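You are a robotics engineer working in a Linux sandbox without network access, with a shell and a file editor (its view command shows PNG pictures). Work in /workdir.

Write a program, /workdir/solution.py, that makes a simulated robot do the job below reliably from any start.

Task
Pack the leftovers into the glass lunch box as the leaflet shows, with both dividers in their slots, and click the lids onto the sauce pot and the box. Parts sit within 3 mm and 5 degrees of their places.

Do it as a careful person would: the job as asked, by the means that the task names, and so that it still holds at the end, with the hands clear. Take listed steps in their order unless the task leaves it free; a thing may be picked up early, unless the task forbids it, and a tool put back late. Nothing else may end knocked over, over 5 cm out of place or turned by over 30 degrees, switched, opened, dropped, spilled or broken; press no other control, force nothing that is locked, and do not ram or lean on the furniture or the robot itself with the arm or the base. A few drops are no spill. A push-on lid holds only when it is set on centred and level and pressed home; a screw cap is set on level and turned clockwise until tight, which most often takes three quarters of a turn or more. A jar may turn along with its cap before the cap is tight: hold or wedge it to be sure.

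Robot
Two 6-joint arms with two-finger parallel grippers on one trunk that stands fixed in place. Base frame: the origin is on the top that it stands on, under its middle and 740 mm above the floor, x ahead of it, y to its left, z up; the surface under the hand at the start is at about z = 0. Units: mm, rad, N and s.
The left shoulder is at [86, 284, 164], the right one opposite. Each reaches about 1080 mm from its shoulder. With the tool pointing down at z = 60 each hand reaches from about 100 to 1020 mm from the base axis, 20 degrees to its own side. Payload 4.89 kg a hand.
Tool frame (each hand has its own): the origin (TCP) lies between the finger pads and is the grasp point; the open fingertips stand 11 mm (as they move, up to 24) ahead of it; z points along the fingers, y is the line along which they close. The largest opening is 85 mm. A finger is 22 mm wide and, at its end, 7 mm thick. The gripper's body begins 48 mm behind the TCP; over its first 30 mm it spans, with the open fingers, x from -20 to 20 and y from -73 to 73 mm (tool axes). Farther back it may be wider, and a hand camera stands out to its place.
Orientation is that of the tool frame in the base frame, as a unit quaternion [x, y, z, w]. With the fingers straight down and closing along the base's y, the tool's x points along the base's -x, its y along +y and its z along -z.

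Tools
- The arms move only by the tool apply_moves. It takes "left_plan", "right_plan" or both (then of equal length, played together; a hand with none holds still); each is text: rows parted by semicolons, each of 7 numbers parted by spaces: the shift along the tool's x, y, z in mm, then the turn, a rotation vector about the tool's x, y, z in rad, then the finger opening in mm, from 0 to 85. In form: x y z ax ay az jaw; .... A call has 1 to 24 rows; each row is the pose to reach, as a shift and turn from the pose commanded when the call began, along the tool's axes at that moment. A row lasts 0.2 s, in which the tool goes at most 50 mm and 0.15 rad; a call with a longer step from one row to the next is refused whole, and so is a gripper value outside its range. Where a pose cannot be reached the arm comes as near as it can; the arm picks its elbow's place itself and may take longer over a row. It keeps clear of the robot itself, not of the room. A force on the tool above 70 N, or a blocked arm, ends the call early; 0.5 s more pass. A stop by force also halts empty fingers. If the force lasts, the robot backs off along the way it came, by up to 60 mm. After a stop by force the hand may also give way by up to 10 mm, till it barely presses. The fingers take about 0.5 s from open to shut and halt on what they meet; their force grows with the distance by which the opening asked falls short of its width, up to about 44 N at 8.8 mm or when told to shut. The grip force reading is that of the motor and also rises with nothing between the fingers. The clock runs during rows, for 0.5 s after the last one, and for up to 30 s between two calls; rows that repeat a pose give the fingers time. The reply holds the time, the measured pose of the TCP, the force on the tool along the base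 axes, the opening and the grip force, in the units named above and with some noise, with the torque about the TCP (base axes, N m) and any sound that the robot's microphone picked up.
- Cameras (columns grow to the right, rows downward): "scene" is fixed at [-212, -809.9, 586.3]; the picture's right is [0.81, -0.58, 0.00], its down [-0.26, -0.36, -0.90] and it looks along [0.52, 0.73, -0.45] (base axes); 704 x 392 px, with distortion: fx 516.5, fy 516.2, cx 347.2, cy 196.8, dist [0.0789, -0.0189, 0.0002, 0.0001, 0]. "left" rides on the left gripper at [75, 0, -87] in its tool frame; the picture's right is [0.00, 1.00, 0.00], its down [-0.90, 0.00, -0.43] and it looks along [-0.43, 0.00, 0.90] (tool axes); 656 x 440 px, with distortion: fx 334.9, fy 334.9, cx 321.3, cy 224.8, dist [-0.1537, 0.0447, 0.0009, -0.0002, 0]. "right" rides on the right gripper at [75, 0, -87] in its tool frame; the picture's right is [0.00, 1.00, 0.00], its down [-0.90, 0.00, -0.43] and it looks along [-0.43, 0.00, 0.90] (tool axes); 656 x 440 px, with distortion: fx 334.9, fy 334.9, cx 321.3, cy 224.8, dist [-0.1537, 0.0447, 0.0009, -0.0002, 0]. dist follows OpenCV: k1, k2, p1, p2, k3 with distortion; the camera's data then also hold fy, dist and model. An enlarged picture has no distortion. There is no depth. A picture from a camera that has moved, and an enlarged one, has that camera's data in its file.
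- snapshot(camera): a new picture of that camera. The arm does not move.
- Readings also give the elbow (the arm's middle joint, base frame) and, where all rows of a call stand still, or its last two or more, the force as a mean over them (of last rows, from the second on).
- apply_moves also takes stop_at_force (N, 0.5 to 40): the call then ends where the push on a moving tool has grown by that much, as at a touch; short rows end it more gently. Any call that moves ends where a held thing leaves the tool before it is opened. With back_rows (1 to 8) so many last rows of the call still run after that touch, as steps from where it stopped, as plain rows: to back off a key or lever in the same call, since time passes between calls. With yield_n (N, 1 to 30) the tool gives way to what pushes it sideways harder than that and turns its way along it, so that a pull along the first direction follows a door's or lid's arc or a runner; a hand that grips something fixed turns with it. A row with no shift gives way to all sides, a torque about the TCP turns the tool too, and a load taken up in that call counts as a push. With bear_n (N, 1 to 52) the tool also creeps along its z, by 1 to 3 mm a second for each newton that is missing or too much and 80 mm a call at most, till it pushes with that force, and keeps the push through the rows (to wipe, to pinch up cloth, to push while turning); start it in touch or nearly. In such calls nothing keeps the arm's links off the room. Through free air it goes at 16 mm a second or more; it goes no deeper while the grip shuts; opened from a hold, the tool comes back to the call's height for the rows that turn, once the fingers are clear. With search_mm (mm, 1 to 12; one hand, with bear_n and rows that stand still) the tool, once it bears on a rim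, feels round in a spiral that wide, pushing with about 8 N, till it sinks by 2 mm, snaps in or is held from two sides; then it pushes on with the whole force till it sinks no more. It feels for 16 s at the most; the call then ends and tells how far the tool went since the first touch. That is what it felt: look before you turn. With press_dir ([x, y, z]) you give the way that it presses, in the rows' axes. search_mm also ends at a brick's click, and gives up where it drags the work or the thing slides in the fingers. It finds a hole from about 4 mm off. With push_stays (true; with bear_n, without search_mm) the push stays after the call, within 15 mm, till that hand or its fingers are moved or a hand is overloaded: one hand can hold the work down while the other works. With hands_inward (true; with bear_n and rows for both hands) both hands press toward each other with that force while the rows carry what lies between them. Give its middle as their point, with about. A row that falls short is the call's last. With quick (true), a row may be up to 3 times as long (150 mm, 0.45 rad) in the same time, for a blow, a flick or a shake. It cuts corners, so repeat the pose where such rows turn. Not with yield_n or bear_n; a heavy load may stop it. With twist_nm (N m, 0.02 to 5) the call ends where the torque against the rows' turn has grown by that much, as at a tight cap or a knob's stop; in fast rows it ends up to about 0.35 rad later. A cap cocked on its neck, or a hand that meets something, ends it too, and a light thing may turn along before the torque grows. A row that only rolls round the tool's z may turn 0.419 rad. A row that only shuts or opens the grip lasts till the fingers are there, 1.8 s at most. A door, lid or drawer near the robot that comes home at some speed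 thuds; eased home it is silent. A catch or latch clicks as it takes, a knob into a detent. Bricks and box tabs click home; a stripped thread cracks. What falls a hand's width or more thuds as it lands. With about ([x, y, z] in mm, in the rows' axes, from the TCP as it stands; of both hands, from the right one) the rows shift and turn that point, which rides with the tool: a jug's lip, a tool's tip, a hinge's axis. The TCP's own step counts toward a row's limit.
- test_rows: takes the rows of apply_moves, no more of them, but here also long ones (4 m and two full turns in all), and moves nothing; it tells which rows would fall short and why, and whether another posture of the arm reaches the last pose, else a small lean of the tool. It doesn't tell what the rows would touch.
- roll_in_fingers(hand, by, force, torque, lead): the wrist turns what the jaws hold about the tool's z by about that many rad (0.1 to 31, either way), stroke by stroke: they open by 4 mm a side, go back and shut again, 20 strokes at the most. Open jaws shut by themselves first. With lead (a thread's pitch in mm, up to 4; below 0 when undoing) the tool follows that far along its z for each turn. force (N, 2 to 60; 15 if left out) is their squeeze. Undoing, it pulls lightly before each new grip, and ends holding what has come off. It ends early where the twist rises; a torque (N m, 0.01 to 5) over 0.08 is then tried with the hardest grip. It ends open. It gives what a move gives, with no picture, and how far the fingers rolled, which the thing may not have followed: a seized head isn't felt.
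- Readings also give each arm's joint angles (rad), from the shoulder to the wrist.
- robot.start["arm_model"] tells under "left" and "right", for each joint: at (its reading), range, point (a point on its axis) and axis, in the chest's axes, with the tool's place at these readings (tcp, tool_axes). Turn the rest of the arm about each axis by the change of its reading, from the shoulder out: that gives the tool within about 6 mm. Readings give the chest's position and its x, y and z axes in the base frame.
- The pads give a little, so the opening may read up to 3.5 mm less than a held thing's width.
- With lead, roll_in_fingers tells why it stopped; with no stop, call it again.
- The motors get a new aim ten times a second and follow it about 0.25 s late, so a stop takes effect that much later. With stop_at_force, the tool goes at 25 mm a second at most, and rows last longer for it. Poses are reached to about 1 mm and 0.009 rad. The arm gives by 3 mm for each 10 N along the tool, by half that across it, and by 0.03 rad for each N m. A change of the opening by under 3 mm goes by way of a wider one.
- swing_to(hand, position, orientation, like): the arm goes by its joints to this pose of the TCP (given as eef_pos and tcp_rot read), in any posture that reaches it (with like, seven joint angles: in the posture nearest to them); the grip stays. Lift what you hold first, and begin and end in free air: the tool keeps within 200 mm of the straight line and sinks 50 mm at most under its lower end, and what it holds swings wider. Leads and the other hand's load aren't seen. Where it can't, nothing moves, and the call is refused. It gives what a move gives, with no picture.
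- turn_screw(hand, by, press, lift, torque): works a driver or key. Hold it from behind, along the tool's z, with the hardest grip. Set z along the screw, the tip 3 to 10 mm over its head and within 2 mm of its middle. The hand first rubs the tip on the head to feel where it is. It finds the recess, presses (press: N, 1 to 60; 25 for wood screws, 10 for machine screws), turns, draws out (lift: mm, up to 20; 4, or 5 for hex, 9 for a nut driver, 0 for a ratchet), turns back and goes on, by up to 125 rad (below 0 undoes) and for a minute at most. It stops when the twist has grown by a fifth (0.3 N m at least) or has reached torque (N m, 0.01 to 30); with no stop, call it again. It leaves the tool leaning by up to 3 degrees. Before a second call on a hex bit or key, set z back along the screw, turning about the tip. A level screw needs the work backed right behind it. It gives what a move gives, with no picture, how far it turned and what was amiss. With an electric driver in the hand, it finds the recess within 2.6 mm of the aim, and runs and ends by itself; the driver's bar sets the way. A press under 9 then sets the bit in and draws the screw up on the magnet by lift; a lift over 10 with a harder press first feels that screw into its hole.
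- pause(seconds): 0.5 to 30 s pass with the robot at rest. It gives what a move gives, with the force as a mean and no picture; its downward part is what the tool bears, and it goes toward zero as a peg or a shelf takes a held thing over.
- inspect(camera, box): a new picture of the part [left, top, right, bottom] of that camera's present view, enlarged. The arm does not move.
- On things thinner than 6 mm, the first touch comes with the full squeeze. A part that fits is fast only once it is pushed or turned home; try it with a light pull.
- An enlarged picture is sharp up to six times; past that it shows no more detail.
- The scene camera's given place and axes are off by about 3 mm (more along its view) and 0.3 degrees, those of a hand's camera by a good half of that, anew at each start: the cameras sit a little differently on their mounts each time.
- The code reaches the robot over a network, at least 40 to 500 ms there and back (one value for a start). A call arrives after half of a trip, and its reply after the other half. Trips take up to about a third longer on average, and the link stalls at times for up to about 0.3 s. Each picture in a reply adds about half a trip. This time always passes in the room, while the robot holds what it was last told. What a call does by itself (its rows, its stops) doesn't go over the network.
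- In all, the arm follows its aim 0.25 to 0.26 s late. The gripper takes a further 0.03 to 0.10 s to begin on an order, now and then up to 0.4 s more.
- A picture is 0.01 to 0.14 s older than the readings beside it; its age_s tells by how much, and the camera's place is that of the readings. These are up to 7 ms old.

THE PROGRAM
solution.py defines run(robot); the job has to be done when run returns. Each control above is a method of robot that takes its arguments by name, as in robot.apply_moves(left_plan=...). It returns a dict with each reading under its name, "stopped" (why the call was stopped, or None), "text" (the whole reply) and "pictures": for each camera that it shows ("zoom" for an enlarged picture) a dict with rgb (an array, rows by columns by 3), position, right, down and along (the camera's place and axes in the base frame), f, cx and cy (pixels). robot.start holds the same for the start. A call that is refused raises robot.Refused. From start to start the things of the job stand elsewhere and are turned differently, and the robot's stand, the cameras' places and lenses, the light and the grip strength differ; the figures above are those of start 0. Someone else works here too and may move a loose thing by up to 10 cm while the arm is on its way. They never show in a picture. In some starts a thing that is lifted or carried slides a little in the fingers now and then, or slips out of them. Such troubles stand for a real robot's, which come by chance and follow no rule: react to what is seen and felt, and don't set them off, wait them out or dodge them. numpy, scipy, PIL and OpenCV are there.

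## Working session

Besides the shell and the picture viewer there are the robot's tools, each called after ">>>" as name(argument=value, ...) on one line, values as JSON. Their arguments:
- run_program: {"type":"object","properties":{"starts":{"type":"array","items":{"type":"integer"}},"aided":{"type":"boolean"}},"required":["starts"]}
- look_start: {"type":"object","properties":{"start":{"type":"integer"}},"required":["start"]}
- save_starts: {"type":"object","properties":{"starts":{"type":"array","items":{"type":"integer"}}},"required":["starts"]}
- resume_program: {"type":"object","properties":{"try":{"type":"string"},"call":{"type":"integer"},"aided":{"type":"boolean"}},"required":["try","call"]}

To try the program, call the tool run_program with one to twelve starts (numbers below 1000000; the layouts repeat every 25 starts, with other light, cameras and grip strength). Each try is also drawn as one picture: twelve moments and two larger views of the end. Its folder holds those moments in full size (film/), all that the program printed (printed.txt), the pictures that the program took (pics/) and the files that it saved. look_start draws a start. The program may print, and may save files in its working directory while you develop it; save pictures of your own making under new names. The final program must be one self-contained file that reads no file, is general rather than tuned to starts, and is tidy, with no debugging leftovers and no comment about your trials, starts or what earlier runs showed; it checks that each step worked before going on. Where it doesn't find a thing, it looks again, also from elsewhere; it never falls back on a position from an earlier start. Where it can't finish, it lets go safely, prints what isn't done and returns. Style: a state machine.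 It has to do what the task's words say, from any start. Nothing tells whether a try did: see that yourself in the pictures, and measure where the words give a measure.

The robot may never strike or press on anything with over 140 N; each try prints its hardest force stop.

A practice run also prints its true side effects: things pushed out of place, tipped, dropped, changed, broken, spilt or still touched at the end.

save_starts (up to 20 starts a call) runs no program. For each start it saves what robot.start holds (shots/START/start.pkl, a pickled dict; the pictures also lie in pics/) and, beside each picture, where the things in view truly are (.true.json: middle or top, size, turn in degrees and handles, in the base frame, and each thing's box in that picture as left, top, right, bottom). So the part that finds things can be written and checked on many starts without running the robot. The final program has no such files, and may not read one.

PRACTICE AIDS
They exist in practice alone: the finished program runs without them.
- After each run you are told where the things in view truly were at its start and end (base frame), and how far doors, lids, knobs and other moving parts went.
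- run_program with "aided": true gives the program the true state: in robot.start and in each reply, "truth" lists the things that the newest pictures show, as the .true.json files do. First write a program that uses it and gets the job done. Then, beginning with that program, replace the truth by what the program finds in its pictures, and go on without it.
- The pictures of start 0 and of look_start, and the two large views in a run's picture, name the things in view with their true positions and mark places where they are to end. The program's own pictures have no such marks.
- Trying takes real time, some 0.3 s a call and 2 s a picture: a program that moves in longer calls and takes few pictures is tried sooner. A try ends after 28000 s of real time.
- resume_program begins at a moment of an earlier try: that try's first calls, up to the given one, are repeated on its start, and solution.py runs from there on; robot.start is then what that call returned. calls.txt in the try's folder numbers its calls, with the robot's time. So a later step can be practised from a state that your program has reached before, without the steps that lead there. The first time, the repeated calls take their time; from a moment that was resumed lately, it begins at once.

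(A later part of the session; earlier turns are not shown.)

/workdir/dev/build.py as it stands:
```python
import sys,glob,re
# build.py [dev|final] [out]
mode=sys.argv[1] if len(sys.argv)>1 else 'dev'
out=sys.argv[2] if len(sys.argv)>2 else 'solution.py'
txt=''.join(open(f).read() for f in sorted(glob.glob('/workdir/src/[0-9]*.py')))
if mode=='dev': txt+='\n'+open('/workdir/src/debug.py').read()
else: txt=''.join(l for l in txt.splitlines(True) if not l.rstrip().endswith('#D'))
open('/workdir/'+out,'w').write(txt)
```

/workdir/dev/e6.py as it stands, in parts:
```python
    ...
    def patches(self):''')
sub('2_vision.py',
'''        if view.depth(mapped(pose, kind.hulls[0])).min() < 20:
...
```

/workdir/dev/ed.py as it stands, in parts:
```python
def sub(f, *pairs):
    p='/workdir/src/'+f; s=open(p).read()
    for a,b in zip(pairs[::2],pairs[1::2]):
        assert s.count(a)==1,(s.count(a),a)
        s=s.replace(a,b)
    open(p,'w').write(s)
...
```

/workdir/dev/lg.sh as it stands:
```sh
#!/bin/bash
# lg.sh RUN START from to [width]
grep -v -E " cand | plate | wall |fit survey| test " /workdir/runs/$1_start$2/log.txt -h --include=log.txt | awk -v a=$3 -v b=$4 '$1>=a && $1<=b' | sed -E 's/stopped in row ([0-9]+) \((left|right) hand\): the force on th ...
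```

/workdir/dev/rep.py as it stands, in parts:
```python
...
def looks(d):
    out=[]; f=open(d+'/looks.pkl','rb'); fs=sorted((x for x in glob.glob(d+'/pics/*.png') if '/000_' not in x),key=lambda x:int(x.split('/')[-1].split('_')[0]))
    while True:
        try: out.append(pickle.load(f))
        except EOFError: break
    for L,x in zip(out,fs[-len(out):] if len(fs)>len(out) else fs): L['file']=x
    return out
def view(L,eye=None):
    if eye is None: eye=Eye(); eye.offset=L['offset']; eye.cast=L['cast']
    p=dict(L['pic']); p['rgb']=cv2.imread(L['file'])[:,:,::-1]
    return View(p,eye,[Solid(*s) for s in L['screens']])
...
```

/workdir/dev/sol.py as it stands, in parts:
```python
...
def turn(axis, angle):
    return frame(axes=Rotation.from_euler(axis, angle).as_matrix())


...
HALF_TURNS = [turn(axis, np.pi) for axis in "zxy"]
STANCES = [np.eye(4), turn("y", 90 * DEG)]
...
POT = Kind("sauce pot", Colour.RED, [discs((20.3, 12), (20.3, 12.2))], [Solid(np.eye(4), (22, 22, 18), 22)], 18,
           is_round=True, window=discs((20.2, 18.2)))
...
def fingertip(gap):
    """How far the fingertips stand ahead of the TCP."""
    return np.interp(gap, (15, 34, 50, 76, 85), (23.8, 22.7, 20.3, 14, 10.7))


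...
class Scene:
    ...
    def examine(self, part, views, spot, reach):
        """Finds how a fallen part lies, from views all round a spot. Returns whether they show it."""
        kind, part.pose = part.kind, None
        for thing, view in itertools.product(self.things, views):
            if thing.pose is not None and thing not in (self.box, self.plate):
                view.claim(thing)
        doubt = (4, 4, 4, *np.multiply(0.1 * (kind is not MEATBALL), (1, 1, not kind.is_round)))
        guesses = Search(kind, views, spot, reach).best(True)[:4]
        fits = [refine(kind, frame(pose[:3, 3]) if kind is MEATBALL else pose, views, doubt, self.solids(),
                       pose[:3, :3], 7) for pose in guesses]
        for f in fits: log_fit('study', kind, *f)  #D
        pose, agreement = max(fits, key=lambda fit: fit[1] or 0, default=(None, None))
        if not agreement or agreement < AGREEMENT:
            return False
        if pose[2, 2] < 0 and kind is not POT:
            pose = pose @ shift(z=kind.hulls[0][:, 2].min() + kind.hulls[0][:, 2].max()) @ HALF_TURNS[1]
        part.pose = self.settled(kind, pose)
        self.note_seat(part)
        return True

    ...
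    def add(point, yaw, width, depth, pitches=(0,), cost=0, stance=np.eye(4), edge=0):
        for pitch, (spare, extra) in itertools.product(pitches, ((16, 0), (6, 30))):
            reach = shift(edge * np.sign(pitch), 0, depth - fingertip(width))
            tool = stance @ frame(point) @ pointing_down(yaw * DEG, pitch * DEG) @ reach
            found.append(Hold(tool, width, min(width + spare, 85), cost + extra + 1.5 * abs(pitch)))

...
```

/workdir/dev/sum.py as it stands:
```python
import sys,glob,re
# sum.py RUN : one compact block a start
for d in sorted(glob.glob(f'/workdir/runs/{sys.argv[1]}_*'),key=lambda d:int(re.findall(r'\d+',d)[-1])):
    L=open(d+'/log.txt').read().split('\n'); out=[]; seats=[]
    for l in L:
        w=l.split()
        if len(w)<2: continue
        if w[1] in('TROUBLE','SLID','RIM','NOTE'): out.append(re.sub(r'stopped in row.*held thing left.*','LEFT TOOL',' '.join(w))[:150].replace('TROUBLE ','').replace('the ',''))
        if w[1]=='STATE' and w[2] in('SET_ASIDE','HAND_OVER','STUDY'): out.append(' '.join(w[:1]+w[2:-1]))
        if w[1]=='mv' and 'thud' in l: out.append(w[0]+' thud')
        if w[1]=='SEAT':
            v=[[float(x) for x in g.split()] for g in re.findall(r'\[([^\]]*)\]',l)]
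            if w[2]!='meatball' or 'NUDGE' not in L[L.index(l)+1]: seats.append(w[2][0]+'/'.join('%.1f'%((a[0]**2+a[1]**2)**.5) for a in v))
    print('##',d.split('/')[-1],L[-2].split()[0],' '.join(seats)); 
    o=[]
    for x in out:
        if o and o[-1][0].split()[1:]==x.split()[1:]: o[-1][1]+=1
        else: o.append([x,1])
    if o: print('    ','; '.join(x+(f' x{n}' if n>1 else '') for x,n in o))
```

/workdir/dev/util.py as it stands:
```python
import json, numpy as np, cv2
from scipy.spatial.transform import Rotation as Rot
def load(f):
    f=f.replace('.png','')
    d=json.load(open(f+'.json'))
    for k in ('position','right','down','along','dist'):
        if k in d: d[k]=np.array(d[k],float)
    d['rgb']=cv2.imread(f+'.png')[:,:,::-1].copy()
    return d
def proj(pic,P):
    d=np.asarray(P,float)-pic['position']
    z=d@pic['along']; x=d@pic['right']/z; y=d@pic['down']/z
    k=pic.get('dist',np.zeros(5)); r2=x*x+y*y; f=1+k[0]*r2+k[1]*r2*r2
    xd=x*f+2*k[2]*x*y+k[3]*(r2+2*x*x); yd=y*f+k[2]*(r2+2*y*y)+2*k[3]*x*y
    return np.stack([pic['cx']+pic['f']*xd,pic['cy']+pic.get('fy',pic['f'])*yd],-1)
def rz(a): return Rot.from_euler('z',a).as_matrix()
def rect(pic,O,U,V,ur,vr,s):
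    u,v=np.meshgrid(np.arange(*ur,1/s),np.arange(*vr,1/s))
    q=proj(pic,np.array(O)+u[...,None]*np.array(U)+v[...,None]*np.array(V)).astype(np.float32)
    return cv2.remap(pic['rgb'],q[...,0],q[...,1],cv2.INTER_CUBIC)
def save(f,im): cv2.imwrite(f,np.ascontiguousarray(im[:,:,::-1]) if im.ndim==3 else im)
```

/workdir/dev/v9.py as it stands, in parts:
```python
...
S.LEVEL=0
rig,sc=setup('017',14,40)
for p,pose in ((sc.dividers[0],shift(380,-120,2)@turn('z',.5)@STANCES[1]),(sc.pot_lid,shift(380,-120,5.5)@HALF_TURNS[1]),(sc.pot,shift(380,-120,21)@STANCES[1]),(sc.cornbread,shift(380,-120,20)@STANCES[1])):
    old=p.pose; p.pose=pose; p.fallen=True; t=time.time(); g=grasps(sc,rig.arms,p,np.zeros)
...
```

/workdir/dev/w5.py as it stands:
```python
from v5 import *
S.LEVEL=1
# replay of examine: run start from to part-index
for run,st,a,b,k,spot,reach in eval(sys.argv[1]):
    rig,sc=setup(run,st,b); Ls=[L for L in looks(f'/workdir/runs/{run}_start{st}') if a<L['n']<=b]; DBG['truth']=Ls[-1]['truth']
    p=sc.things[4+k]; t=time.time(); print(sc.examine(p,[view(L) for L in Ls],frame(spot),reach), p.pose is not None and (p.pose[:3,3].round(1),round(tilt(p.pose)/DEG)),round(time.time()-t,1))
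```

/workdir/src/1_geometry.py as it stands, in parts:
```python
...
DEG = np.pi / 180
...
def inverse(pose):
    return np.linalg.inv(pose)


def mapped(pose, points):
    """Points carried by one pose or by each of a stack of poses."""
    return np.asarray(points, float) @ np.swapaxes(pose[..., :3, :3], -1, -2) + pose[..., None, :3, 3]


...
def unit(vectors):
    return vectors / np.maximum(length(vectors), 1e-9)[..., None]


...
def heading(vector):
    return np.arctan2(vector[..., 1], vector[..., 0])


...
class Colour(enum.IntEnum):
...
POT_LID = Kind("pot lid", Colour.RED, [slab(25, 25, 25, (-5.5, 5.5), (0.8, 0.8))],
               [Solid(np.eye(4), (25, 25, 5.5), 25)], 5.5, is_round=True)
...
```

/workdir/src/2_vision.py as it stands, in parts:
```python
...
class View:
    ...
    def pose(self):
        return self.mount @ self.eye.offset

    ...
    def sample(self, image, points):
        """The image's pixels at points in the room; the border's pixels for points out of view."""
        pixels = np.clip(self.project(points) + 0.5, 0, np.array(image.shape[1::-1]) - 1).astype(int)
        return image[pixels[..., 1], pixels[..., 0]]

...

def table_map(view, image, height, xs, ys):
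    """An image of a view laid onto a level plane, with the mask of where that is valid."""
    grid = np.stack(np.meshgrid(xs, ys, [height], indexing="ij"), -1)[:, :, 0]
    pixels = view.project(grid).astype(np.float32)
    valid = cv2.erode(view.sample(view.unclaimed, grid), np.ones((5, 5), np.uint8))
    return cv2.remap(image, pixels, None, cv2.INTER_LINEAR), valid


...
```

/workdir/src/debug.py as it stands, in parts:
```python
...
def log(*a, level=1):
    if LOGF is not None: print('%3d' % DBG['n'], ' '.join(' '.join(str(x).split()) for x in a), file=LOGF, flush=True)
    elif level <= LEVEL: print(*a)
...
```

View /workdir/pics/a.png

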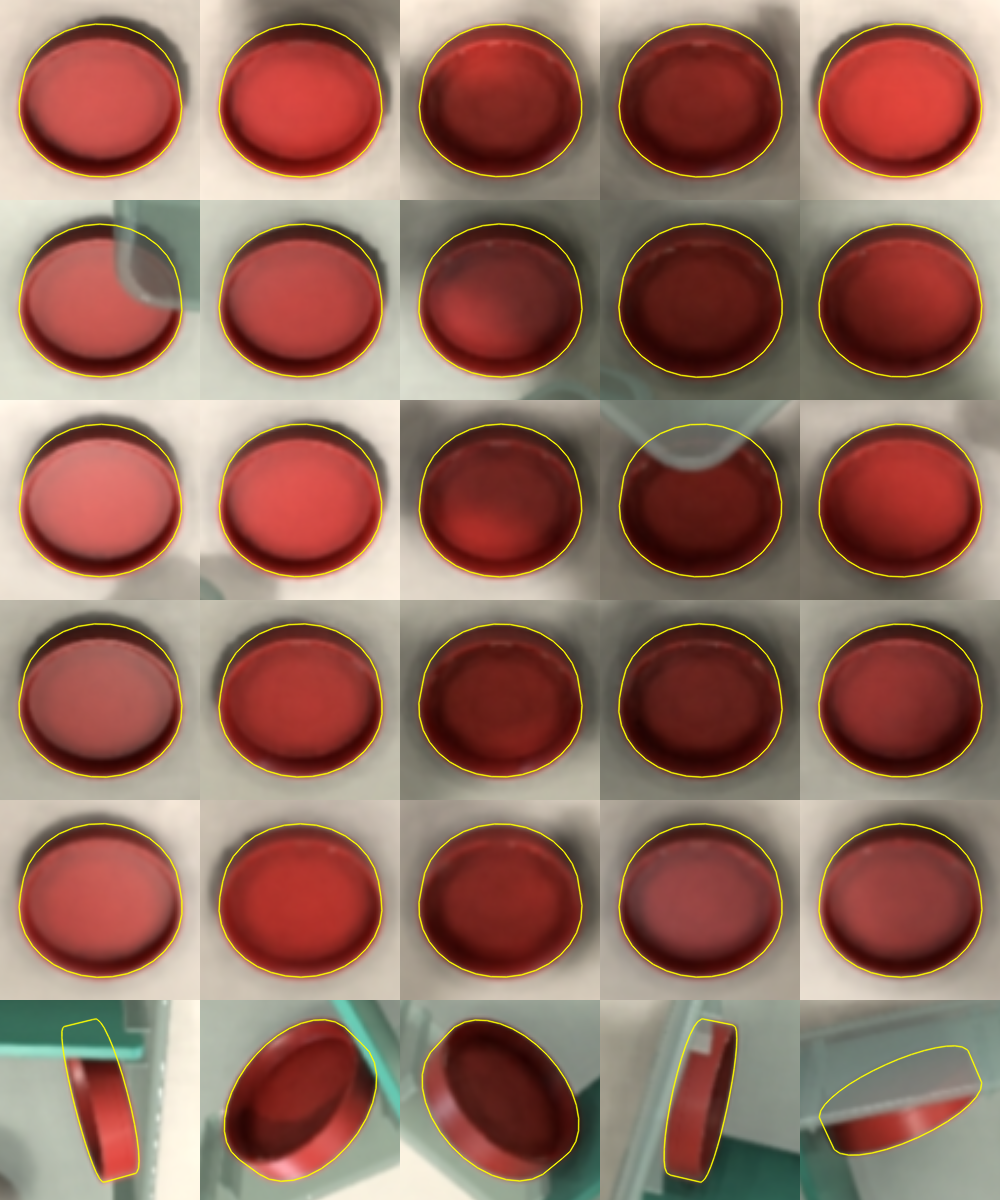

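```bash
cd /workdir/dev; cat > w7.py <<'EOF'
from v5 import *
def hollow(view,pose):
    eye=mapped(inverse(pose),[view.pose[:3,3]])[0]
    arc=heading(-eye)+np.linspace(-1,1,9); side=np.sign(eye[2])
    pts=[mapped(pose,np.column_stack([r*np.cos(arc),r*np.sin(arc),np.full(9,5.5*side)])) for r in (20,8)]
    ok=np.mean([view.sample(view.colours,p)==Colour.RED for p in pts])
    a,b=(view.sample(view.rgb[...,0],p) for p in pts)
    return round(float(np.median(np.log((a+4)/(b+4)))),2),round(float(unit(eye)[2]),1),round(float(ok),1)
for st,a,b in ((4,179,191),(5,206,218),(6,197,209),(8,185,197),(9,225,237),(1,190,202),(1,218,230)):
    Ls=looks(f'/workdir/runs/020_start{st}'); pose=[L for L in Ls if L['n']>b][0]['things'][11][1]
    print(st,[hollow(view(L),pose) for L in [L for L in Ls if a<L['n']<=b+2][:5]])
for d in glob.glob('/workdir/runs/01[67]_*'):
    Ls=looks(d); pose=Ls[15]['things'][11][1]; o=[]
    for L in Ls[8:14]:
        v=view(L)
        if v.sample(v.clear,mapped(pose,POT_LID.hulls[0])).all(): o.append(hollow(v,pose)[0])
    if o: print(o,end=' ')
EOF
python3 w7.py; cd ..; grep -h -E " mv . [0-9.]+ 3 .* g (49|50)\.[0-9] [1-4][0-9]\." runs/01[567]*/log.txt | grep -oE ", 2[0-3]\.[0-9]\] F \[[^]]*\]" | sort | tr '\n' ' '
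```

```text
4 [(-1.06, 0.8, 1.0), (-0.56, 0.8, 1.0), (-0.59, 0.8, 1.0), (-0.44, 0.8, 1.0), (-0.71, 0.8, 1.0)]
5 [(-1.0, 0.8, 1.0), (-0.91, 0.8, 1.0), (-0.56, 0.8, 1.0), (-0.43, 0.8, 1.0), (-0.49, 0.8, 1.0)]
6 [(-1.03, 0.8, 1.0), (-0.97, 0.8, 1.0), (-0.56, 0.8, 1.0), (-0.37, 0.8, 1.0), (-0.62, 0.8, 1.0)]
8 [(-1.03, 0.8, 1.0), (-0.72, 0.8, 1.0), (-0.32, 0.8, 1.0), (-0.56, 0.8, 1.0), (-0.85, 0.8, 1.0)]
9 [(-0.74, 0.8, 1.0), (-0.48, 0.8, 1.0), (-0.33, 0.8, 1.0), (-0.84, 0.8, 1.0), (-0.87, 0.8, 1.0)]
1 [(0.12, 0.1, 0.9), (0.18, 0.6, 1.0), (-0.15, 0.6, 1.0), (0.09, 0.1, 1.0), (-0.04, -0.3, 0.0)]
1 [(0.04, 0.1, 0.9), (0.14, 0.6, 1.0), (-0.03, 0.6, 1.0), (0.13, 0.1, 1.0), (-0.05, -0.3, 0.0)]
[0.02, -0.04] [0.01, -0.02, -0.11, -0.08] [-0.04, -0.06] [-0.04, -0.02] [-0.0, 0.04, -0.03, -0.02] [0.01, -0.03] [-0.04, -0.09] [-0.01, -0.06, -0.04, -0.0] [-0.07, -0.03, -0.05] [-0.03, -0.04, -0.06] [-0.03, -0.04, -0.06, -0.02] [-0.06, 0.15] [-0.05, -0.04, -0.07] [-0.04, -0.03] [-0.03, -0.05] [0.01, -0.06, -0.12, -0.09] [-0.03, -0.04, -0.02] [-0.03, -0.03, -0.02] [-0.02, -0.02] [-0.02, -0.02] [-1.37] [-0.03, 0.04, -0.04, -0.03] [0.02, 0.05, -0.05] [-0.2] , 21.2] F [-0.2, -0.7, 1.7] , 21.5] F [-1.3, 0.3, -0.2] , 21.6] F [-0.1, -0.5, 0.1] , 21.6] F [0.5, 0.7, 0.4] , 21.9] F [0.0, 0.8, -0.5] , 21.9] F [1.0, -0.7, 0.4] , 22.0] F [-0.5, 0.2, 0.5] , 22.0] F [0.6, -0.1, -0.1] , 22.0] F [1.2, -0.2, 0.3] , 22.2] F [-0.2, 0.1, -0.6] , 22.3] F [-0.8, 0.5, 1.0] , 22.3] F [0.4, -1.0, -0.7] , 22.4] F [-0.2, -0.4, 1.0] , 22.4] F [0.2, 0.0, 0.1] , 22.5] F [-0.2, 0.8, -0.1] , 22.5] F [-0.5, -0.2, 0.2] , 22.7] F [-0.1, -0.5, 0.1] , 22.8] F [0.2, -0.5, -0.2] , 23.3] F [0.1, 0.1, 1.0] , 23.9] F [-0.4, 0.4, 0.9] 
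```

```bash
cd /workdir/dev; python3 - <<'EOF'
s=open('w7.py').read()
i=s.index('    arc=heading'); j=s.index('for st,a,b')
s=s[:i]+'''    arc=np.arange(0,360,10)*DEG; side=np.sign(eye[2])
    pts=np.stack([mapped(pose,np.column_stack([r*np.cos(arc),r*np.sin(arc),np.full(36,5.5*side)])) for r in np.arange(11,23.1,2)])
    sh=np.log(view.sample(view.rgb[...,0],pts)+4)
    return round(float(np.abs(np.diff(sh,axis=0)).sum(0).mean()),2),round(float(unit(eye)[2]),1)
'''+s[j:]
open('w8.py','w').write(s)
EOF
python3 w8.py
```

```text
4 [(0.73, 0.8), (0.59, 0.8), (0.61, 0.8), (0.62, 0.8), (0.58, 0.8)]
5 [(0.8, 0.8), (0.69, 0.8), (0.61, 0.8), (0.63, 0.8), (0.53, 0.8)]
6 [(0.72, 0.8), (0.65, 0.8), (0.56, 0.8), (0.64, 0.8), (0.55, 0.8)]
8 [(0.74, 0.8), (0.65, 0.8), (0.59, 0.8), (0.77, 0.8), (0.76, 0.8)]
9 [(0.56, 0.8), (0.47, 0.8), (0.56, 0.8), (0.65, 0.8), (0.68, 0.8)]
1 [(0.6, 0.1), (0.56, 0.6), (0.55, 0.6), (0.44, 0.1), (0.1, -0.3)]
1 [(0.6, 0.1), (0.55, 0.6), (0.49, 0.6), (0.43, 0.1), (0.1, -0.3)]
[0.12, 0.1] [0.08, 0.18, 0.17, 0.09] [0.12, 0.13] [0.13, 0.08] [0.09, 0.09, 0.15, 0.1] [0.12, 0.08] [0.07, 0.1] [0.06, 0.07, 0.12, 0.25] [0.09, 0.07, 0.06] [0.13, 0.1, 0.11] [0.14, 0.1, 0.15, 0.15] [0.08, 0.18] [0.08, 0.07, 0.12] [0.07, 0.13] [0.09, 0.1] [0.07, 0.08, 0.22, 0.13] [0.07, 0.07, 0.17] [0.09, 0.14, 0.09] [0.13, 0.12] [0.08, 0.08] [0.38] [0.07, 0.08, 0.09, 0.07] [0.07, 0.15, 0.09] [0.15] 
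```

```bash
cd /workdir; ls dev | tr '\n' ' '; ls runs | tail -8; grep -n "DRILL =" src/debug.py; grep -n -E "hollow|edge=6|-3\.8|fingertip\(hold.opening\)" src/*.py
```

```text
base0.py base1.py build.py e1.py e2.py e3.py e4.py e5.py e6.py ed.py lg.sh mont.py rep.py sol.py sol_old.py sum.py t1.py t10.py t11.py t2.py t3.py t4.py t5.py t6.py t7.py t8.py t9.py u1.py u2.py u3.py u4.py u5.py u6.py u7.py u8.py u9.py util.py v1.py v2.py v3.py v4.py v5.py v6.py v7.py v8.py v9.py w1.py w2.py w3.py w4.py w5.py w6.py w7.py w8.py 018_start5
019_start4
020_start1
020_start4
020_start5
020_start6
020_start8
020_start9
45:DRILL = [0, -6, 7]
src/4_scene.py:197:        add((0, 0, -3.8), 0, 50, 0)
src/4_scene.py:198:        add((0, 0, -1.2), 0, 50, 0, leans[1:], edge=6)
src/4_scene.py:200:            add((0, 0, -1.2), 0, 50, 0, leans[5:], stance=HALF_TURNS[1], edge=6)
src/5_job.py:147:            arm.slide(raised(arm.tool, fingertip(hold.width) - fingertip(hold.opening) - 1))
```

```bash
cd /workdir/dev; cat > e7.py <<'EOF'
from ed import *
sub('2_vision.py','''def table_map(view''','''def is_flipped(lid, views):
    """Whether the pot lid's hollow side, whose shade changes toward the rim, is where that pose has its top."""
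    face = mapped(lid @ turn("z", np.arange(0, 360, 10) * DEG), [(out, 0, 0) for out in range(11, 24, 2)])
    vote = 0
    for view in views:
        facing = unit(view.pose[:3, 3] - lid[:3, 3]) @ lid[:3, 2]
        points = face + np.sign(facing) * POT_LID.rest * lid[:3, 2]
        if abs(facing) > 0.3 and np.mean(view.sample(view.colours, points) == Colour.RED) > 0.8:
            shade = np.log(view.sample(view.rgb[..., 0], points) + 4)
            vote += facing * (np.abs(np.diff(shade)).sum(1).mean() - 0.33)
    return vote > 0


def table_map(view''')
sub('4_scene.py',
'''        if pose[2, 2] < 0 and kind is not POT:
''','''        if is_flipped(pose, views) if kind is POT_LID else pose[2, 2] < 0 and kind is not POT:
''',
'add((0, 0, -3.8), 0, 50, 0)','add((0, 0, -3.2), 0, 50, 0)',
'add((0, 0, -1.2), 0, 50, 0, leans[1:], edge=6)','add((0, 0, 0), 0, 50, 0, leans[1:], edge=6)',
'''            add((0, 0, -1.2), 0, 50, 0, leans[5:], stance=HALF_TURNS[1], edge=6)
            add((0, 0, 0), 0, 50, 9, steep)
''','''            add((0, 0, -3.2), 0, 50, 0, stance=HALF_TURNS[1])
            add((0, 0, 0), 0, 50, 0, leans[1:], stance=HALF_TURNS[1], edge=6)
            add((0, 0, 0), 0, 50, 9, steep)
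            add((0, 0, 13), 90, 11, 0, cost=100, stance=STANCES[1])
''')
sub('5_job.py','fingertip(hold.opening) - 1))','fingertip(hold.opening) + 0.6))')
EOF
python3 e7.py; cd ..; python3 dev/build.py dev dev/sol.py; cd dev; sed -i "s/^rig,sc=setup('017',14,40)/rig,sc=setup('017',14,40); sc.pot.seat=sc.pot.place/; s/(sc.pot,shift(380/(sc.pot_lid,shift(380,-120,25)@STANCES[1]),(sc.pot,shift(380/" v9.py; python3 v9.py | tail -5;  python3 w5.py "[('020',4,179,191,7,(320,-30,5),300),('020',1,190,202,7,(396,-8,30),70)]"
```

```text
divider right 377 tilt 0 spot False meet 80 (array([440.,  80., 150.]), 47, 25.0, 45) 3.9
pot lid right 319 tilt 0 spot False meet 48 (array([370., -80., 210.]), 172, 45.0, 75) 3.4
pot lid right 119 tilt 48 spot True meet 0 [] 2.0
sauce pot right 273 tilt 36 spot True meet 0 [] 1.5
cornbread right 252 tilt 45 spot True meet 28 (array([300., -80., 150.]), 125, 20.0, 68) 2.1
  fit study pot lid [421.5   9.7   6.4] tilt 0.7 q 1.0 ERR [-0.5  0.7  0.4]  truetilt 180
  fit study pot lid [421.5   9.8   6.4] tilt 0.7 q 1.0 ERR [-0.5  0.8  0.4]  truetilt 180
True (array([421.5,   9.7,   5.5]), 180) 1.2
  fit study pot lid [396.1  -8.1  31.7] tilt 103.6 q 1.0 ERR [-0.9 -1.1  0.7]  truetilt 104
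True (array([396.1,  -8.1,  31.7]), 104) 1.0
```

```bash
cd /workdir; sed -i 's/^DRILL = .*/DRILL = [5, 6, 7, 8]/' src/debug.py; python3 dev/build.py dev
```

```text
(no output)
```

>>> run_program(starts=[4,5,7,10,11,13], aided=true)

```text
start 4: the program ran to its end; ended at 926 s after 519 calls; force stops 0; side effects: none; picture: runs/021_start4/film.png
truly, at the start (base frame, mm): glass lunch box middle [290.0, -130.0, 30.0], turned 170.0 degrees; divider middle [251.0, 124.0, 31.0], turned -85.0 degrees; divider middle [255.0, 76.0, 31.0], turned -85.0 degrees; meatball middle [328.0, 228.0, 21.0], turned 86.0 degrees; meatball middle [414.0, 149.0, 16.0], turned -165.0 degrees; meatball middle [449.0, 304.0, 16.0], turned 111.0 degrees; cornbread middle [66.0, 103.0, 17.0], turned -95.0 degrees; sauce pot middle [114.0, -102.0, 18.0], turned -96.0 degrees; sauce pot lid middle [399.0, 21.0, 6.0], turned -46.0 degrees; lunch box lid middle [343.0, -386.0, 21.0], turned -12.0 degrees; leaflet middle [576.0, -10.0, 133.0], turned -90.0 degrees; supper plate middle [310.0, 292.0, 10.0], turned -90.0 degrees
truly, at the end (base frame, mm): glass lunch box middle [289.0, -131.0, 30.0], turned 170.0 degrees; divider middle [251.0, 124.0, 31.0], turned -85.0 degrees; divider middle [255.0, 76.0, 31.0], turned -85.0 degrees; meatball middle [328.0, 228.0, 21.0], turned 86.0 degrees; meatball middle [414.0, 149.0, 16.0], turned -165.0 degrees; meatball middle [449.0, 304.0, 16.0], turned 111.0 degrees; cornbread middle [289.0, -132.0, 23.0], turned -10.0 degrees; sauce pot middle [351.0, -140.0, 24.0], turned 21.0 degrees; sauce pot lid middle [351.0, -140.0, 41.0], turned -46.0 degrees; lunch box lid middle [289.0, -131.0, 70.0], turned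 170.0 degrees; supper plate middle [310.0, 292.0, 10.0], turned -90.0 degrees; drying block middle [253.0, 100.0, 12.0], turned -85.0 degrees; leaflet middle [576.0, -10.0, 133.0], turned -90.0 degrees
Not done: divider, divider, meatball, meatball, meatball. Last trouble: DRILL DROP.
setbacks 7

start 5: the program ran to its end; ended at 657 s after 391 calls; force stops 0; side effects: none; picture: runs/021_start5/film.png
truly, at the start (base frame, mm): glass lunch box middle [369.0, 42.0, 30.0], turned 9.0 degrees; divider middle [186.0, 252.0, 31.0], turned -55.0 degrees; divider middle [213.0, 212.0, 31.0], turned -55.0 degrees; meatball middle [522.0, 438.0, 16.0], turned 33.0 degrees; meatball middle [473.0, 562.0, 16.0], turned 85.0 degrees; meatball middle [364.0, 437.0, 21.0], turned 97.0 degrees; cornbread middle [329.0, 230.0, 17.0], turned 52.0 degrees; sauce pot middle [400.0, -101.0, 18.0], turned -32.0 degrees; sauce pot lid middle [181.0, 69.0, 6.0], turned 19.0 degrees; lunch box lid middle [200.0, -177.0, 21.0], turned 19.0 degrees; supper plate middle [359.0, 435.0, 10.0], turned -90.0 degrees; leaflet middle [607.0, 171.0, 133.0], turned -89.0 degrees; drying block middle [199.0, 232.0, 12.0], turned -55.0 degrees
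truly, at the end (base frame, mm): glass lunch box middle [324.0, 29.0, 30.0], turned 9.0 degrees; divider middle [186.0, 252.0, 31.0], turned -55.0 degrees; divider middle [213.0, 212.0, 31.0], turned -55.0 degrees; meatball middle [522.0, 438.0, 16.0], turned 33.0 degrees; meatball middle [473.0, 562.0, 16.0], turned 85.0 degrees; meatball middle [364.0, 437.0, 21.0], turned 97.0 degrees; cornbread middle [324.0, 28.0, 23.0], turned -171.0 degrees; sauce pot middle [263.0, 21.0, 24.0], turned 153.0 degrees; lunch box lid middle [324.0, 29.0, 70.0], turned 9.0 degrees; supper plate middle [359.0, 435.0, 10.0], turned -90.0 degrees; leaflet middle [607.0, 171.0, 133.0], turned -89.0 degrees; drying block middle [199.0, 232.0, 12.0], turned -55.0 degrees
Not done: divider, divider, meatball, meatball, meatball. Last trouble: DRILL DROP.
setbacks 5

start 7: the program ran to its end; ended at 366 s after 186 calls; force stops 0; side effects: none; picture: runs/021_start7/film.png
truly, at the start (base frame, mm): glass lunch box middle [205.0, 15.0, 30.0], turned -177.0 degrees; divider middle [218.0, 188.0, 31.0], turned -88.0 degrees; divider middle [220.0, 140.0, 31.0], turned -88.0 degrees; meatball middle [386.0, 22.0, 16.0], turned -44.0 degrees; meatball middle [471.0, 241.0, 16.0], turned -100.0 degrees; meatball middle [363.0, 403.0, 21.0], turned -144.0 degrees; cornbread middle [173.0, 313.0, 17.0], turned -166.0 degrees; sauce pot middle [220.0, -133.0, 18.0], turned 29.0 degrees; sauce pot lid middle [367.0, -206.0, 6.0], turned -64.0 degrees; lunch box lid middle [345.0, -400.0, 21.0], turned 159.0 degrees; leaflet middle [627.0, -2.0, 133.0], turned -92.0 degrees; supper plate middle [418.0, 376.0, 10.0], turned -87.0 degrees; drying block middle [219.0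, 164.0, 12.0], turned -88.0 degrees
truly, at the end (base frame, mm): glass lunch box middle [205.0, 15.0, 30.0], turned -177.0 degrees; divider middle [218.0, 188.0, 31.0], turned -87.0 degrees; divider middle [220.0, 140.0, 31.0], turned -88.0 degrees; meatball middle [386.0, 22.0, 16.0], turned -44.0 degrees; meatball middle [471.0, 241.0, 16.0], turned -100.0 degrees; meatball middle [363.0, 403.0, 21.0], turned -144.0 degrees; cornbread middle [136.0, 265.0, 20.0], turned -123.0 degrees; sauce pot middle [220.0, -133.0, 18.0], turned 29.0 degrees; sauce pot lid middle [367.0, -206.0, 6.0], turned -64.0 degrees; lunch box lid middle [345.0, -400.0, 21.0], turned 159.0 degrees; supper plate middle [418.0, 376.0, 10.0], turned -87.0 degrees; drying block middle [219.0, 164.0, 12.0], turned -88.0 degrees
Not done: cornbread, sauce pot, pot lid, box lid, divider, divider, meatball, meatball, meatball. Last trouble: there is no room to look round.
setbacks 8

start 10: the program ran to its end; ended at 662 s after 371 calls; force stops 0; side effects: none; picture: runs/021_start10/film.png
truly, at the start (base frame, mm): glass lunch box middle [205.0, -11.0, 30.0], turned -55.0 degrees; divider middle [228.0, 197.0, 31.0], turned -76.0 degrees; divider middle [240.0, 151.0, 31.0], turned -76.0 degrees; meatball middle [469.0, 316.0, 16.0], turned -79.0 degrees; meatball middle [427.0, 150.0, 16.0], turned -16.0 degrees; cornbread middle [393.0, -21.0, 17.0], turned 26.0 degrees; sauce pot lid middle [441.0, -151.0, 6.0], turned -179.0 degrees; lunch box lid middle [390.0, -298.0, 21.0], turned -163.0 degrees; leaflet middle [632.0, -9.0, 133.0], turned -89.0 degrees; supper plate middle [360.0, 392.0, 10.0], turned -90.0 degrees; drying block middle [234.0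, 174.0, 12.0], turned -76.0 degrees
truly, at the end (base frame, mm): glass lunch box middle [205.0, -11.0, 30.0], turned -55.0 degrees; divider middle [228.0, 197.0, 31.0], turned -76.0 degrees; divider middle [240.0, 151.0, 31.0], turned -76.0 degrees; meatball middle [275.0, 293.0, 16.0], turned 0.0 degrees; meatball middle [469.0, 316.0, 16.0], turned -79.0 degrees; meatball middle [427.0, 150.0, 16.0], turned -16.0 degrees; cornbread middle [205.0, -11.0, 23.0], turned -55.0 degrees; sauce pot middle [241.0, -61.0, 24.0], turned 31.0 degrees; sauce pot lid middle [241.0, -61.0, 41.0], turned 161.0 degrees; lunch box lid middle [205.0, -11.0, 70.0], turned -55.0 degrees; supper plate middle [360.0, 392.0, 10.0], turned -90.0 degrees; drying block middle [234.0, 174.0, 12.0], turned -76.0 degrees
Not done: divider, divider, meatball, meatball, meatball. Last trouble: DRILL DROP.
setbacks 4

start 11: the program ran to its end; ended at 574 s after 343 calls; force stops 0; side effects: none; picture: runs/021_start11/film.png
truly, at the start (base frame, mm): glass lunch box middle [377.0, -1.0, 30.0], turned 91.0 degrees; divider middle [219.0, 291.0, 31.0], turned -76.0 degrees; divider middle [231.0, 244.0, 31.0], turned -76.0 degrees; meatball middle [251.0, 604.0, 16.0], turned 71.0 degrees; meatball middle [292.0, 135.0, 16.0], turned -115.0 degrees; meatball middle [394.0, 545.0, 16.0], turned 24.0 degrees; cornbread middle [543.0, 340.0, 17.0], turned -133.0 degrees; sauce pot middle [143.0, 22.0, 18.0], turned 5.0 degrees; sauce pot lid middle [240.0, -37.0, 6.0], turned 81.0 degrees; lunch box lid middle [324.0, -300.0, 21.0], turned 160.0 degrees; leaflet middle [567.0, 61.0, 133.0], turned -88.0 degrees; supper plate middle [310.0, 442.0, 10.0], turned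 -90.0 degrees; drying block middle [225.0, 268.0, 12.0], turned -76.0 degrees
truly, at the end (base frame, mm): glass lunch box middle [378.0, -1.0, 30.0], turned 91.0 degrees; divider middle [219.0, 291.0, 31.0], turned -76.0 degrees; divider middle [231.0, 244.0, 31.0], turned -76.0 degrees; meatball middle [251.0, 604.0, 16.0], turned 71.0 degrees; meatball middle [292.0, 135.0, 16.0], turned -115.0 degrees; meatball middle [394.0, 545.0, 16.0], turned 24.0 degrees; cornbread middle [378.0, -1.0, 23.0], turned -89.0 degrees; sauce pot middle [379.0, -64.0, 24.0], turned -64.0 degrees; sauce pot lid middle [379.0, -64.0, 41.0], turned -80.0 degrees; lunch box lid middle [378.0, -1.0, 70.0], turned -89.0 degrees; supper plate middle [310.0, 442.0, 10.0], turned -90.0 degrees; drying block middle [225.0, 268.0, 12.0], turned -76.0 degrees; leaflet middle [567.0, 60.0, 133.0], turned -88.0 degrees
Not done: divider, divider, meatball, meatball, meatball. Last trouble: DRILL DROP.
setbacks 4

start 13: the program ran to its end; ended at 791 s after 450 calls; force stops 0; side effects: none; picture: runs/021_start13/film.png
truly, at the start (base frame, mm): glass lunch box middle [290.0, 3.0, 30.0], turned -162.0 degrees; divider middle [356.0, 185.0, 31.0], turned -76.0 degrees; divider middle [368.0, 138.0, 31.0], turned -76.0 degrees; meatball middle [467.0, 112.0, 16.0], turned 104.0 degrees; cornbread middle [554.0, 308.0, 17.0], turned -1.0 degrees; sauce pot middle [478.0, -103.0, 18.0], turned -87.0 degrees; sauce pot lid middle [421.0, -191.0, 6.0], turned 87.0 degrees; lunch box lid middle [444.0, -337.0, 21.0], turned 176.0 degrees; leaflet middle [624.0, -15.0, 133.0], turned -90.0 degrees; supper plate middle [360.0, 342.0, 10.0], turned -90.0 degrees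; drying block middle [362.0, 161.0, 12.0], turned -76.0 degrees
truly, at the end (base frame, mm): glass lunch box middle [290.0, 3.0, 30.0], turned -162.0 degrees; divider middle [356.0, 185.0, 31.0], turned -76.0 degrees; divider middle [368.0, 138.0, 31.0], turned -76.0 degrees; meatball middle [149.0, 179.0, 16.0], turned -93.0 degrees; meatball middle [138.0, 88.0, 16.0], turned -94.0 degrees; meatball middle [467.0, 112.0, 16.0], turned 104.0 degrees; cornbread middle [290.0, 4.0, 23.0], turned 18.0 degrees; sauce pot middle [427.0, -239.0, 18.0], turned 16.0 degrees; sauce pot lid middle [421.0, -191.0, 6.0], turned 87.0 degrees; lunch box lid middle [445.0, -343.0, 21.0], turned 177.0 degrees; supper plate middle [360.0, 342.0, 10.0], turned -90.0 degrees; drying block middle [362.0, 161.0, 12.0], turned -76.0 degrees
Not done: sauce pot, pot lid, box lid, divider, divider, meatball, meatball, meatball. Last trouble: it is not clear how the sauce pot lies.
setbacks 11
```

```bash
cd /workdir; python3 dev/sum.py 021 | cut -c1-1100
```

```text
## 021_start4 519 c0.7/1.4 s0.7/0.9 p1.3/1.9 b0.0/0.0
     53 thud; 54 DRILL DROP; 70 STUDY cornbread; 131 DRILL DROP; 155 STUDY sauce pot; 178 fingers met something beside sauce pot; 204 STUDY sauce pot; 224 fingers met something beside sauce pot; 250 STUDY sauce pot; 269 fingers met something beside sauce pot; 294 STUDY sauce pot x2; 330 SET_ASIDE sauce pot; 380 thud; 381 DRILL DROP; 397 STUDY pot lid; 421 SET_ASIDE pot lid; 421 HAND_OVER pot lid; 422 NOTE meet [300. -80. 210.] 173 45.0 75; 465 DRILL DROP; 481 STUDY box lid
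## 021_start5 391 c0.8/1.0 s5.5/5.8 s0.9/0.8 p1.7/1.8 b0.0/0.0
     52 DRILL DROP; 68 STUDY cornbread; 98 box is not where it was; 134 thud; 135 DRILL DROP; 159 STUDY sauce pot x2; 205 SLID [-6.009 -0.837 4.958 0.009 -0.162 -0.001]; 208 SLID [ 1.425 1.574 1.574 -0.002 0.095 0. ]; 222 NOTE adjust 59 0.0 [57. -0.1 17. ] -170; 259 DRILL DROP; 275 STUDY pot lid; 330 DRILL DROP; 346 STUDY box lid
## 021_start7 186 
     56 DRILL DROP; 72 STUDY cornbread; 72 there is no room to look round; 88 STUDY cornbread; 88 there is no room to look round; 104 STUDY cornbread; 104 there is no room to look round; 120 STUDY cornbread; 120 there is no room to look round; 136 STUDY cornbread; 136 there is no room to look round; 152 STUDY cornbread; 152 there is no room to look round; 168 STUDY cornbread; 168 there is no room to look round
## 021_start10 371 c0.4 s3.0/3.8 s0.4/0.8 p0.9/0.2 b0.0/0.0
     50 DRILL DROP; 66 STUDY cornbread; 95 SET_ASIDE cornbread; 147 thud; 148 DRILL DROP; 164 STUDY sauce pot; 206 NOTE adjust 59 0.0 [65.4 -0.9 17. ] -170; 235 thud; 236 DRILL DROP; 252 STUDY pot lid; 316 DRILL DROP; 332 STUDY box lid
## 021_start11 343 c0.4 s0.7/0.5 p1.1/1.5 b0.0/0.0
     55 DRILL DROP; 71 STUDY cornbread; 94 SET_ASIDE cornbread; 94 HAND_OVER cornbread; 95 NOTE meet [370. -80. 150.] 26 0.0 45; 140 DRILL DROP; 156 STUDY sauce pot; 208 thud; 209 DRILL DROP; 225 STUDY pot lid; 247 SET_ASIDE pot lid; 247 HAND_OVER pot lid; 248 NOTE meet [300. -80. 210.] 174 45.0 75; 287 DRILL DROP; 303 STUDY box lid
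## 021_start13 450 c0.6/1.0
     54 thud; 55 DRILL DROP; 71 STUDY cornbread; 124 DRILL DROP; 148 STUDY sauce pot; 160 it is not clear how sauce pot lies; 184 STUDY sauce pot; 196 it is not clear how sauce pot lies; 220 STUDY sauce pot; 232 it is not clear how sauce pot lies; 256 STUDY sauce pot; 268 it is not clear how sauce pot lies; 292 STUDY sauce pot; 304 it is not clear how sauce pot lies; 328 STUDY sauce pot; 340 it is not clear how sauce pot lies; 364 STUDY sauce pot; 376 it is not clear how sauce pot lies; 400 STUDY sauce pot; 412 it is not clear how sauce pot lies; 436 STUDY sauce pot; 448 it is not clear how sauce pot lies
```

```bash
cd /workdir; bash dev/lg.sh 021 4 167 178 140; bash dev/lg.sh 021 4 306 331 140 | grep -v " mv "; echo; bash dev/lg.sh 021 5 80 102 140 | grep -v "mv l .* 2 \["; echo; bash dev/lg.sh 021 13 119 124 140;  python3 - <<'EOF'
import sys; sys.path.insert(0,'dev')
from rep import *
for st,n in ((13,150),(4,157)):
    L=[L for L in looks(f'/workdir/runs/021_start{st}') if L['n']>=n][0]; print([t for t in L['truth'] if t['name']=='sauce pot'])
for L in looks('/workdir/runs/021_start5'):
    if 60<L['n']<103: print(L['n'],[t['centre'] for t in L['truth'] if t['name']=='glass lunch box'],end=' ')
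EOF
```

```text
167 fit study sauce pot [ 224.1 -142.7 28.3] tilt 88.6 q 0.81 ERR [-0.9 0.3 1.3] tt 87
167 fit study sauce pot [ 224.1 -142.8 28.2] tilt 88.6 q 0.79 ERR [-0.9 0.2 1.2] tt 87
167 STATE PICK sauce pot 294.7
168 grasp right cost 351/120 open 49 tilt 60
169 mv r 301.7 18 [258.9 -111.6 132.9] F [-0.7 0.1 0.3] g 49.2 0.1
170 mv r 305.9 18 [289.6 -135.3 127.9] F [-0.4 -0.8 -0.2] g 49.2 0.1
171 fit track sauce pot [ 224.7 -143. 28.3] tilt 88.6 q 1.0 ERR [-0.3 -0. 1.3] tt 87
172 mv r 307.8 4 [271.3 -139.4 92.7] F [0.6 0.9 -0.6] g 49.2 0.1
173 fit track sauce pot [ 224.4 -143.2 28.3] tilt 88.6 q 1.0 ERR [-0.6 -0.2 1.3] tt 87
174 mv r 309.3 2 [269.3 -138.8 92.8] F [0.3 0.1 -0.5] g 49.2 0.0
175 mv r 310.3 2 [269.3 -136.8 93.5] F [-0.1 0.0 -1.1] g 49.2 0.1
176 mv r 311.4 2 [269.8 -137.4 93.7] F [-0.4 0.0 -0.3] g 49.2 0.0
177 mv r 312.5 2 [269.3 -139.1 92.7] F [0.0 0.6 1.0] g 49.2 0.1
178 mv r 315.1 12 [251.3 -140.7 60.3] F [-0.2 1.5 0.8] g 49.2 0.0 saf=4 TOUCH 10
178 TROUBLE the fingers met something beside the sauce pot
178 STATE RECOVER sauce pot 315.1
306 fit study sauce pot [ 225.3 -140.9 30.5] tilt 89.5 q 1.0 ERR [0.3 0.1 3.5] tt 87
306 fit study sauce pot [ 223.4 -140.4 26.6] tilt 89.0 q 1.0 ERR [-1.6 0.6 -0.4] tt 87
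306 STATE STUDY sauce pot 558.5
317 fit study sauce pot [ 224.1 -140.3 27.3] tilt 88.3 q 0.79 ERR [-0.9 0.7 0.3] tt 87
317 fit study sauce pot [ 224. -140.2 27.3] tilt 88.3 q 0.8 ERR [-1. 0.8 0.3] tt 87
317 STATE PICK sauce pot 580.8
318 grasp right cost 345/120 open 49 tilt 60
321 fit track sauce pot [ 223.7 -140.8 28. ] tilt 90.0 q 0.98 ERR [-1.3 0.2 1. ] tt 87
323 fit track sauce pot [ 223.3 -140.9 28. ] tilt 90.0 q 1.0 ERR [-1.7 0.1 1. ] tt 87
330 STATE CARRY sauce pot 605.2
330 STATE SET_ASIDE sauce pot 605.2

 80 fit study cornbread [346.9 133.2 17.1] tilt 0.2 q 1.0 ERR [-0.1 0.2 0.1] y-0.3 tt 0
 80 fit study cornbread [346.9 133.1 17.1] tilt 0.3 q 1.0 ERR [-0.1 0.1 0.1] y-0.4 tt 0
 80 fit study cornbread [346.9 133.4 17.6] tilt 78.5 q 0.82 ERR [-0.1 0.4 0.6] y6.4 tt 0
 80 STATE PICK cornbread 156.9
 81 grasp left cost 51/0 open 85 tilt 0
 82 mv l 162.9 13 [353.8 109.6 136.8] F [-0.5 -0.8 0.4] g 85.1 0.0
 83 mv l 166.0 12 [347.0 133.2 132.5] F [-0.7 -0.1 0.1] g 85.1 0.0
 84 fit track cornbread [346.9 133.4 17. ] tilt 0.0 q 1.0 ERR [-0.1 0.4 0. ] y-0.3 tt 0
 85 mv l 168.1 5 [345.1 133.2 72.0] F [0.7 0.6 0.6] g 85.1 0.1
 86 fit track cornbread [347. 133.3 17. ] tilt 0.0 q 1.0 ERR [0. 0.3 0. ] y-0.3 tt 0
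 91 mv l 175.2 8 [347.8 134.1 31.6] F [0.1 -0.7 1.1] g 85.1 0.1 saf=4
 94 mv l 178.8 3 [347.2 132.9 33.8] F [-0.3 -0.6 2.7] g 75.8 22.9
 95 mv l 180.4 5 [347.1 133.2 58.6] F [0.3 1.1 -0.6] g 75.8 23.0
 96 mv l 181.9 4 [346.6 132.2 106.2] F [0.7 0.2 -0.4] g 75.8 23.3
 96 STATE CARRY cornbread 181.9
 97 mv l 185.2 12 [370.0 41.8 106.0] F [-0.1 0.5 -1.5] g 75.8 22.5
 98 fit track lunch box [368.8 41.5 30. ] tilt 0.0 q 0.01 ERR [44.8 12.5 0. ] y-0.3 tt 0
 98 TROUBLE the box is not where it was
 98 STATE RECOVER cornbread 185.2
 99 mv l 187.1 4 [369.6 42.9 130.5] F [-0.7 -0.6 -1.9] g 75.8 23.0
101 STATE CARRY cornbread 187.1
102 mv l 189.2 3 [326.3 28.7 104.4] F [0.2 -0.2 -1.1] g 75.8 23.2

119 mv l 194.9 3 [476.8 -102.2 41.3] F [1.2 0.1 0.1] g 43.2 31.2
120 mv l 196.5 5 [477.0 -102.1 65.8] F [-0.3 -0.1 -0.3] g 43.2 31.5
121 mv l 197.8 4 [477.0 -101.2 113.1] F [-0.2 -0.2 -0.9] g 43.2 31.8
121 STATE CARRY sauce pot 197.8
122 mv l 200.0 7 [368.0 -62.9 144.1] F [-0.7 0.0 -1.2] g 43.2 31.7
123 mv l 201.6 4 [367.4 -62.7 143.8] F [0.0 0.4 0.0] g 48.6 0.1
124 mv l 203.1 3 [367.4 -62.7 143.7] F [-0.5 -0.8 0.4] g 0.0 27.7
124 TROUBLE DRILL DROP
124 STATE RECOVER sauce pot 203.1
124 STATE SURVEY sauce pot 203.1
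[{'name': 'sauce pot', 'centre': [427.0, -239.0, 18.0], 'size': [44.0, 44.0, 36.0], 'yaw': 16.0, 'tilt': 180, 'foot_top_z': [0.0, 36.0]}]
[{'name': 'sauce pot', 'centre': [225.0, -143.0, 27.0], 'size': [44.0, 44.0, 36.0], 'yaw': -101.0, 'tilt': 87, 'foot_top_z': [-4.0, 58.0]}]
62 [[369.0, 42.0, 30.0]] 64 [[369.0, 42.0, 30.0]] 66 [[369.0, 42.0, 30.0]] 68 [[369.0, 42.0, 30.0]] 72 [[369.0, 42.0, 30.0]] 74 [[369.0, 42.0, 30.0]] 76 [[369.0, 42.0, 30.0]] 78 [[369.0, 42.0, 30.0]] 80 [[369.0, 42.0, 30.0]] 84 [[369.0, 42.0, 30.0]] 86 [[324.0, 29.0, 30.0]] 98 [[324.0, 29.0, 30.0]] 100 [[324.0, 29.0, 30.0]] 101 [[324.0, 29.0, 30.0]] 
```

```bash
cd /workdir; python3 - <<'EOF'
import glob,re,collections
D=collections.defaultdict(list)
for f in sorted(glob.glob('runs/01[678]_*/log.txt')+glob.glob('runs/02*/log.txt')):
    for l in open(f):
        if 'STATE SET_IN' in l: k=' '.join(l.split()[3:-1])
        if 'touch at' in l: D[k].append(float(re.findall(r'-?\d+\.\d*',l)[-1]))
for k,v in D.items(): v=sorted(v); print(k,len(v),v[:5],v[len(v)//2],[x for x in v if x<7.5][-5:],[x for x in v if x>=7.5][:30:4])
EOF
```

```text
divider 56 [-1.4, -1.3, -1.3, -1.2, -1.1] -0.5 [0.6, 0.6, 5.7, 6.9, 6.9] [7.9]
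meatball 74 [-3.2, -2.9, -2.6, -2.5, -2.5] 0.2 [1.3, 1.3, 1.4, 1.6, 1.8] []
cornbread 26 [-0.5, -0.4, -0.3, -0.2, -0.2] 0.1 [0.3, 0.4, 0.5, 0.9, 1.8] []
sauce pot 32 [-1.1, -1.0, -0.9, -0.8, -0.8] -0.5 [-0.1, -0.1, -0.0, 0.1, 0.4] []
pot lid 44 [0.9, 0.9, 1.3, 1.3, 1.4] 7.8 [1.9, 2.0, 2.0, 2.1, 2.2] [7.6, 7.9, 7.9, 8.0, 8.4, 8.5]
box lid 19 [0.0, 0.1, 0.2, 0.4, 0.4] 0.7 [2.6, 2.9, 3.0, 3.7, 3.8] []
```

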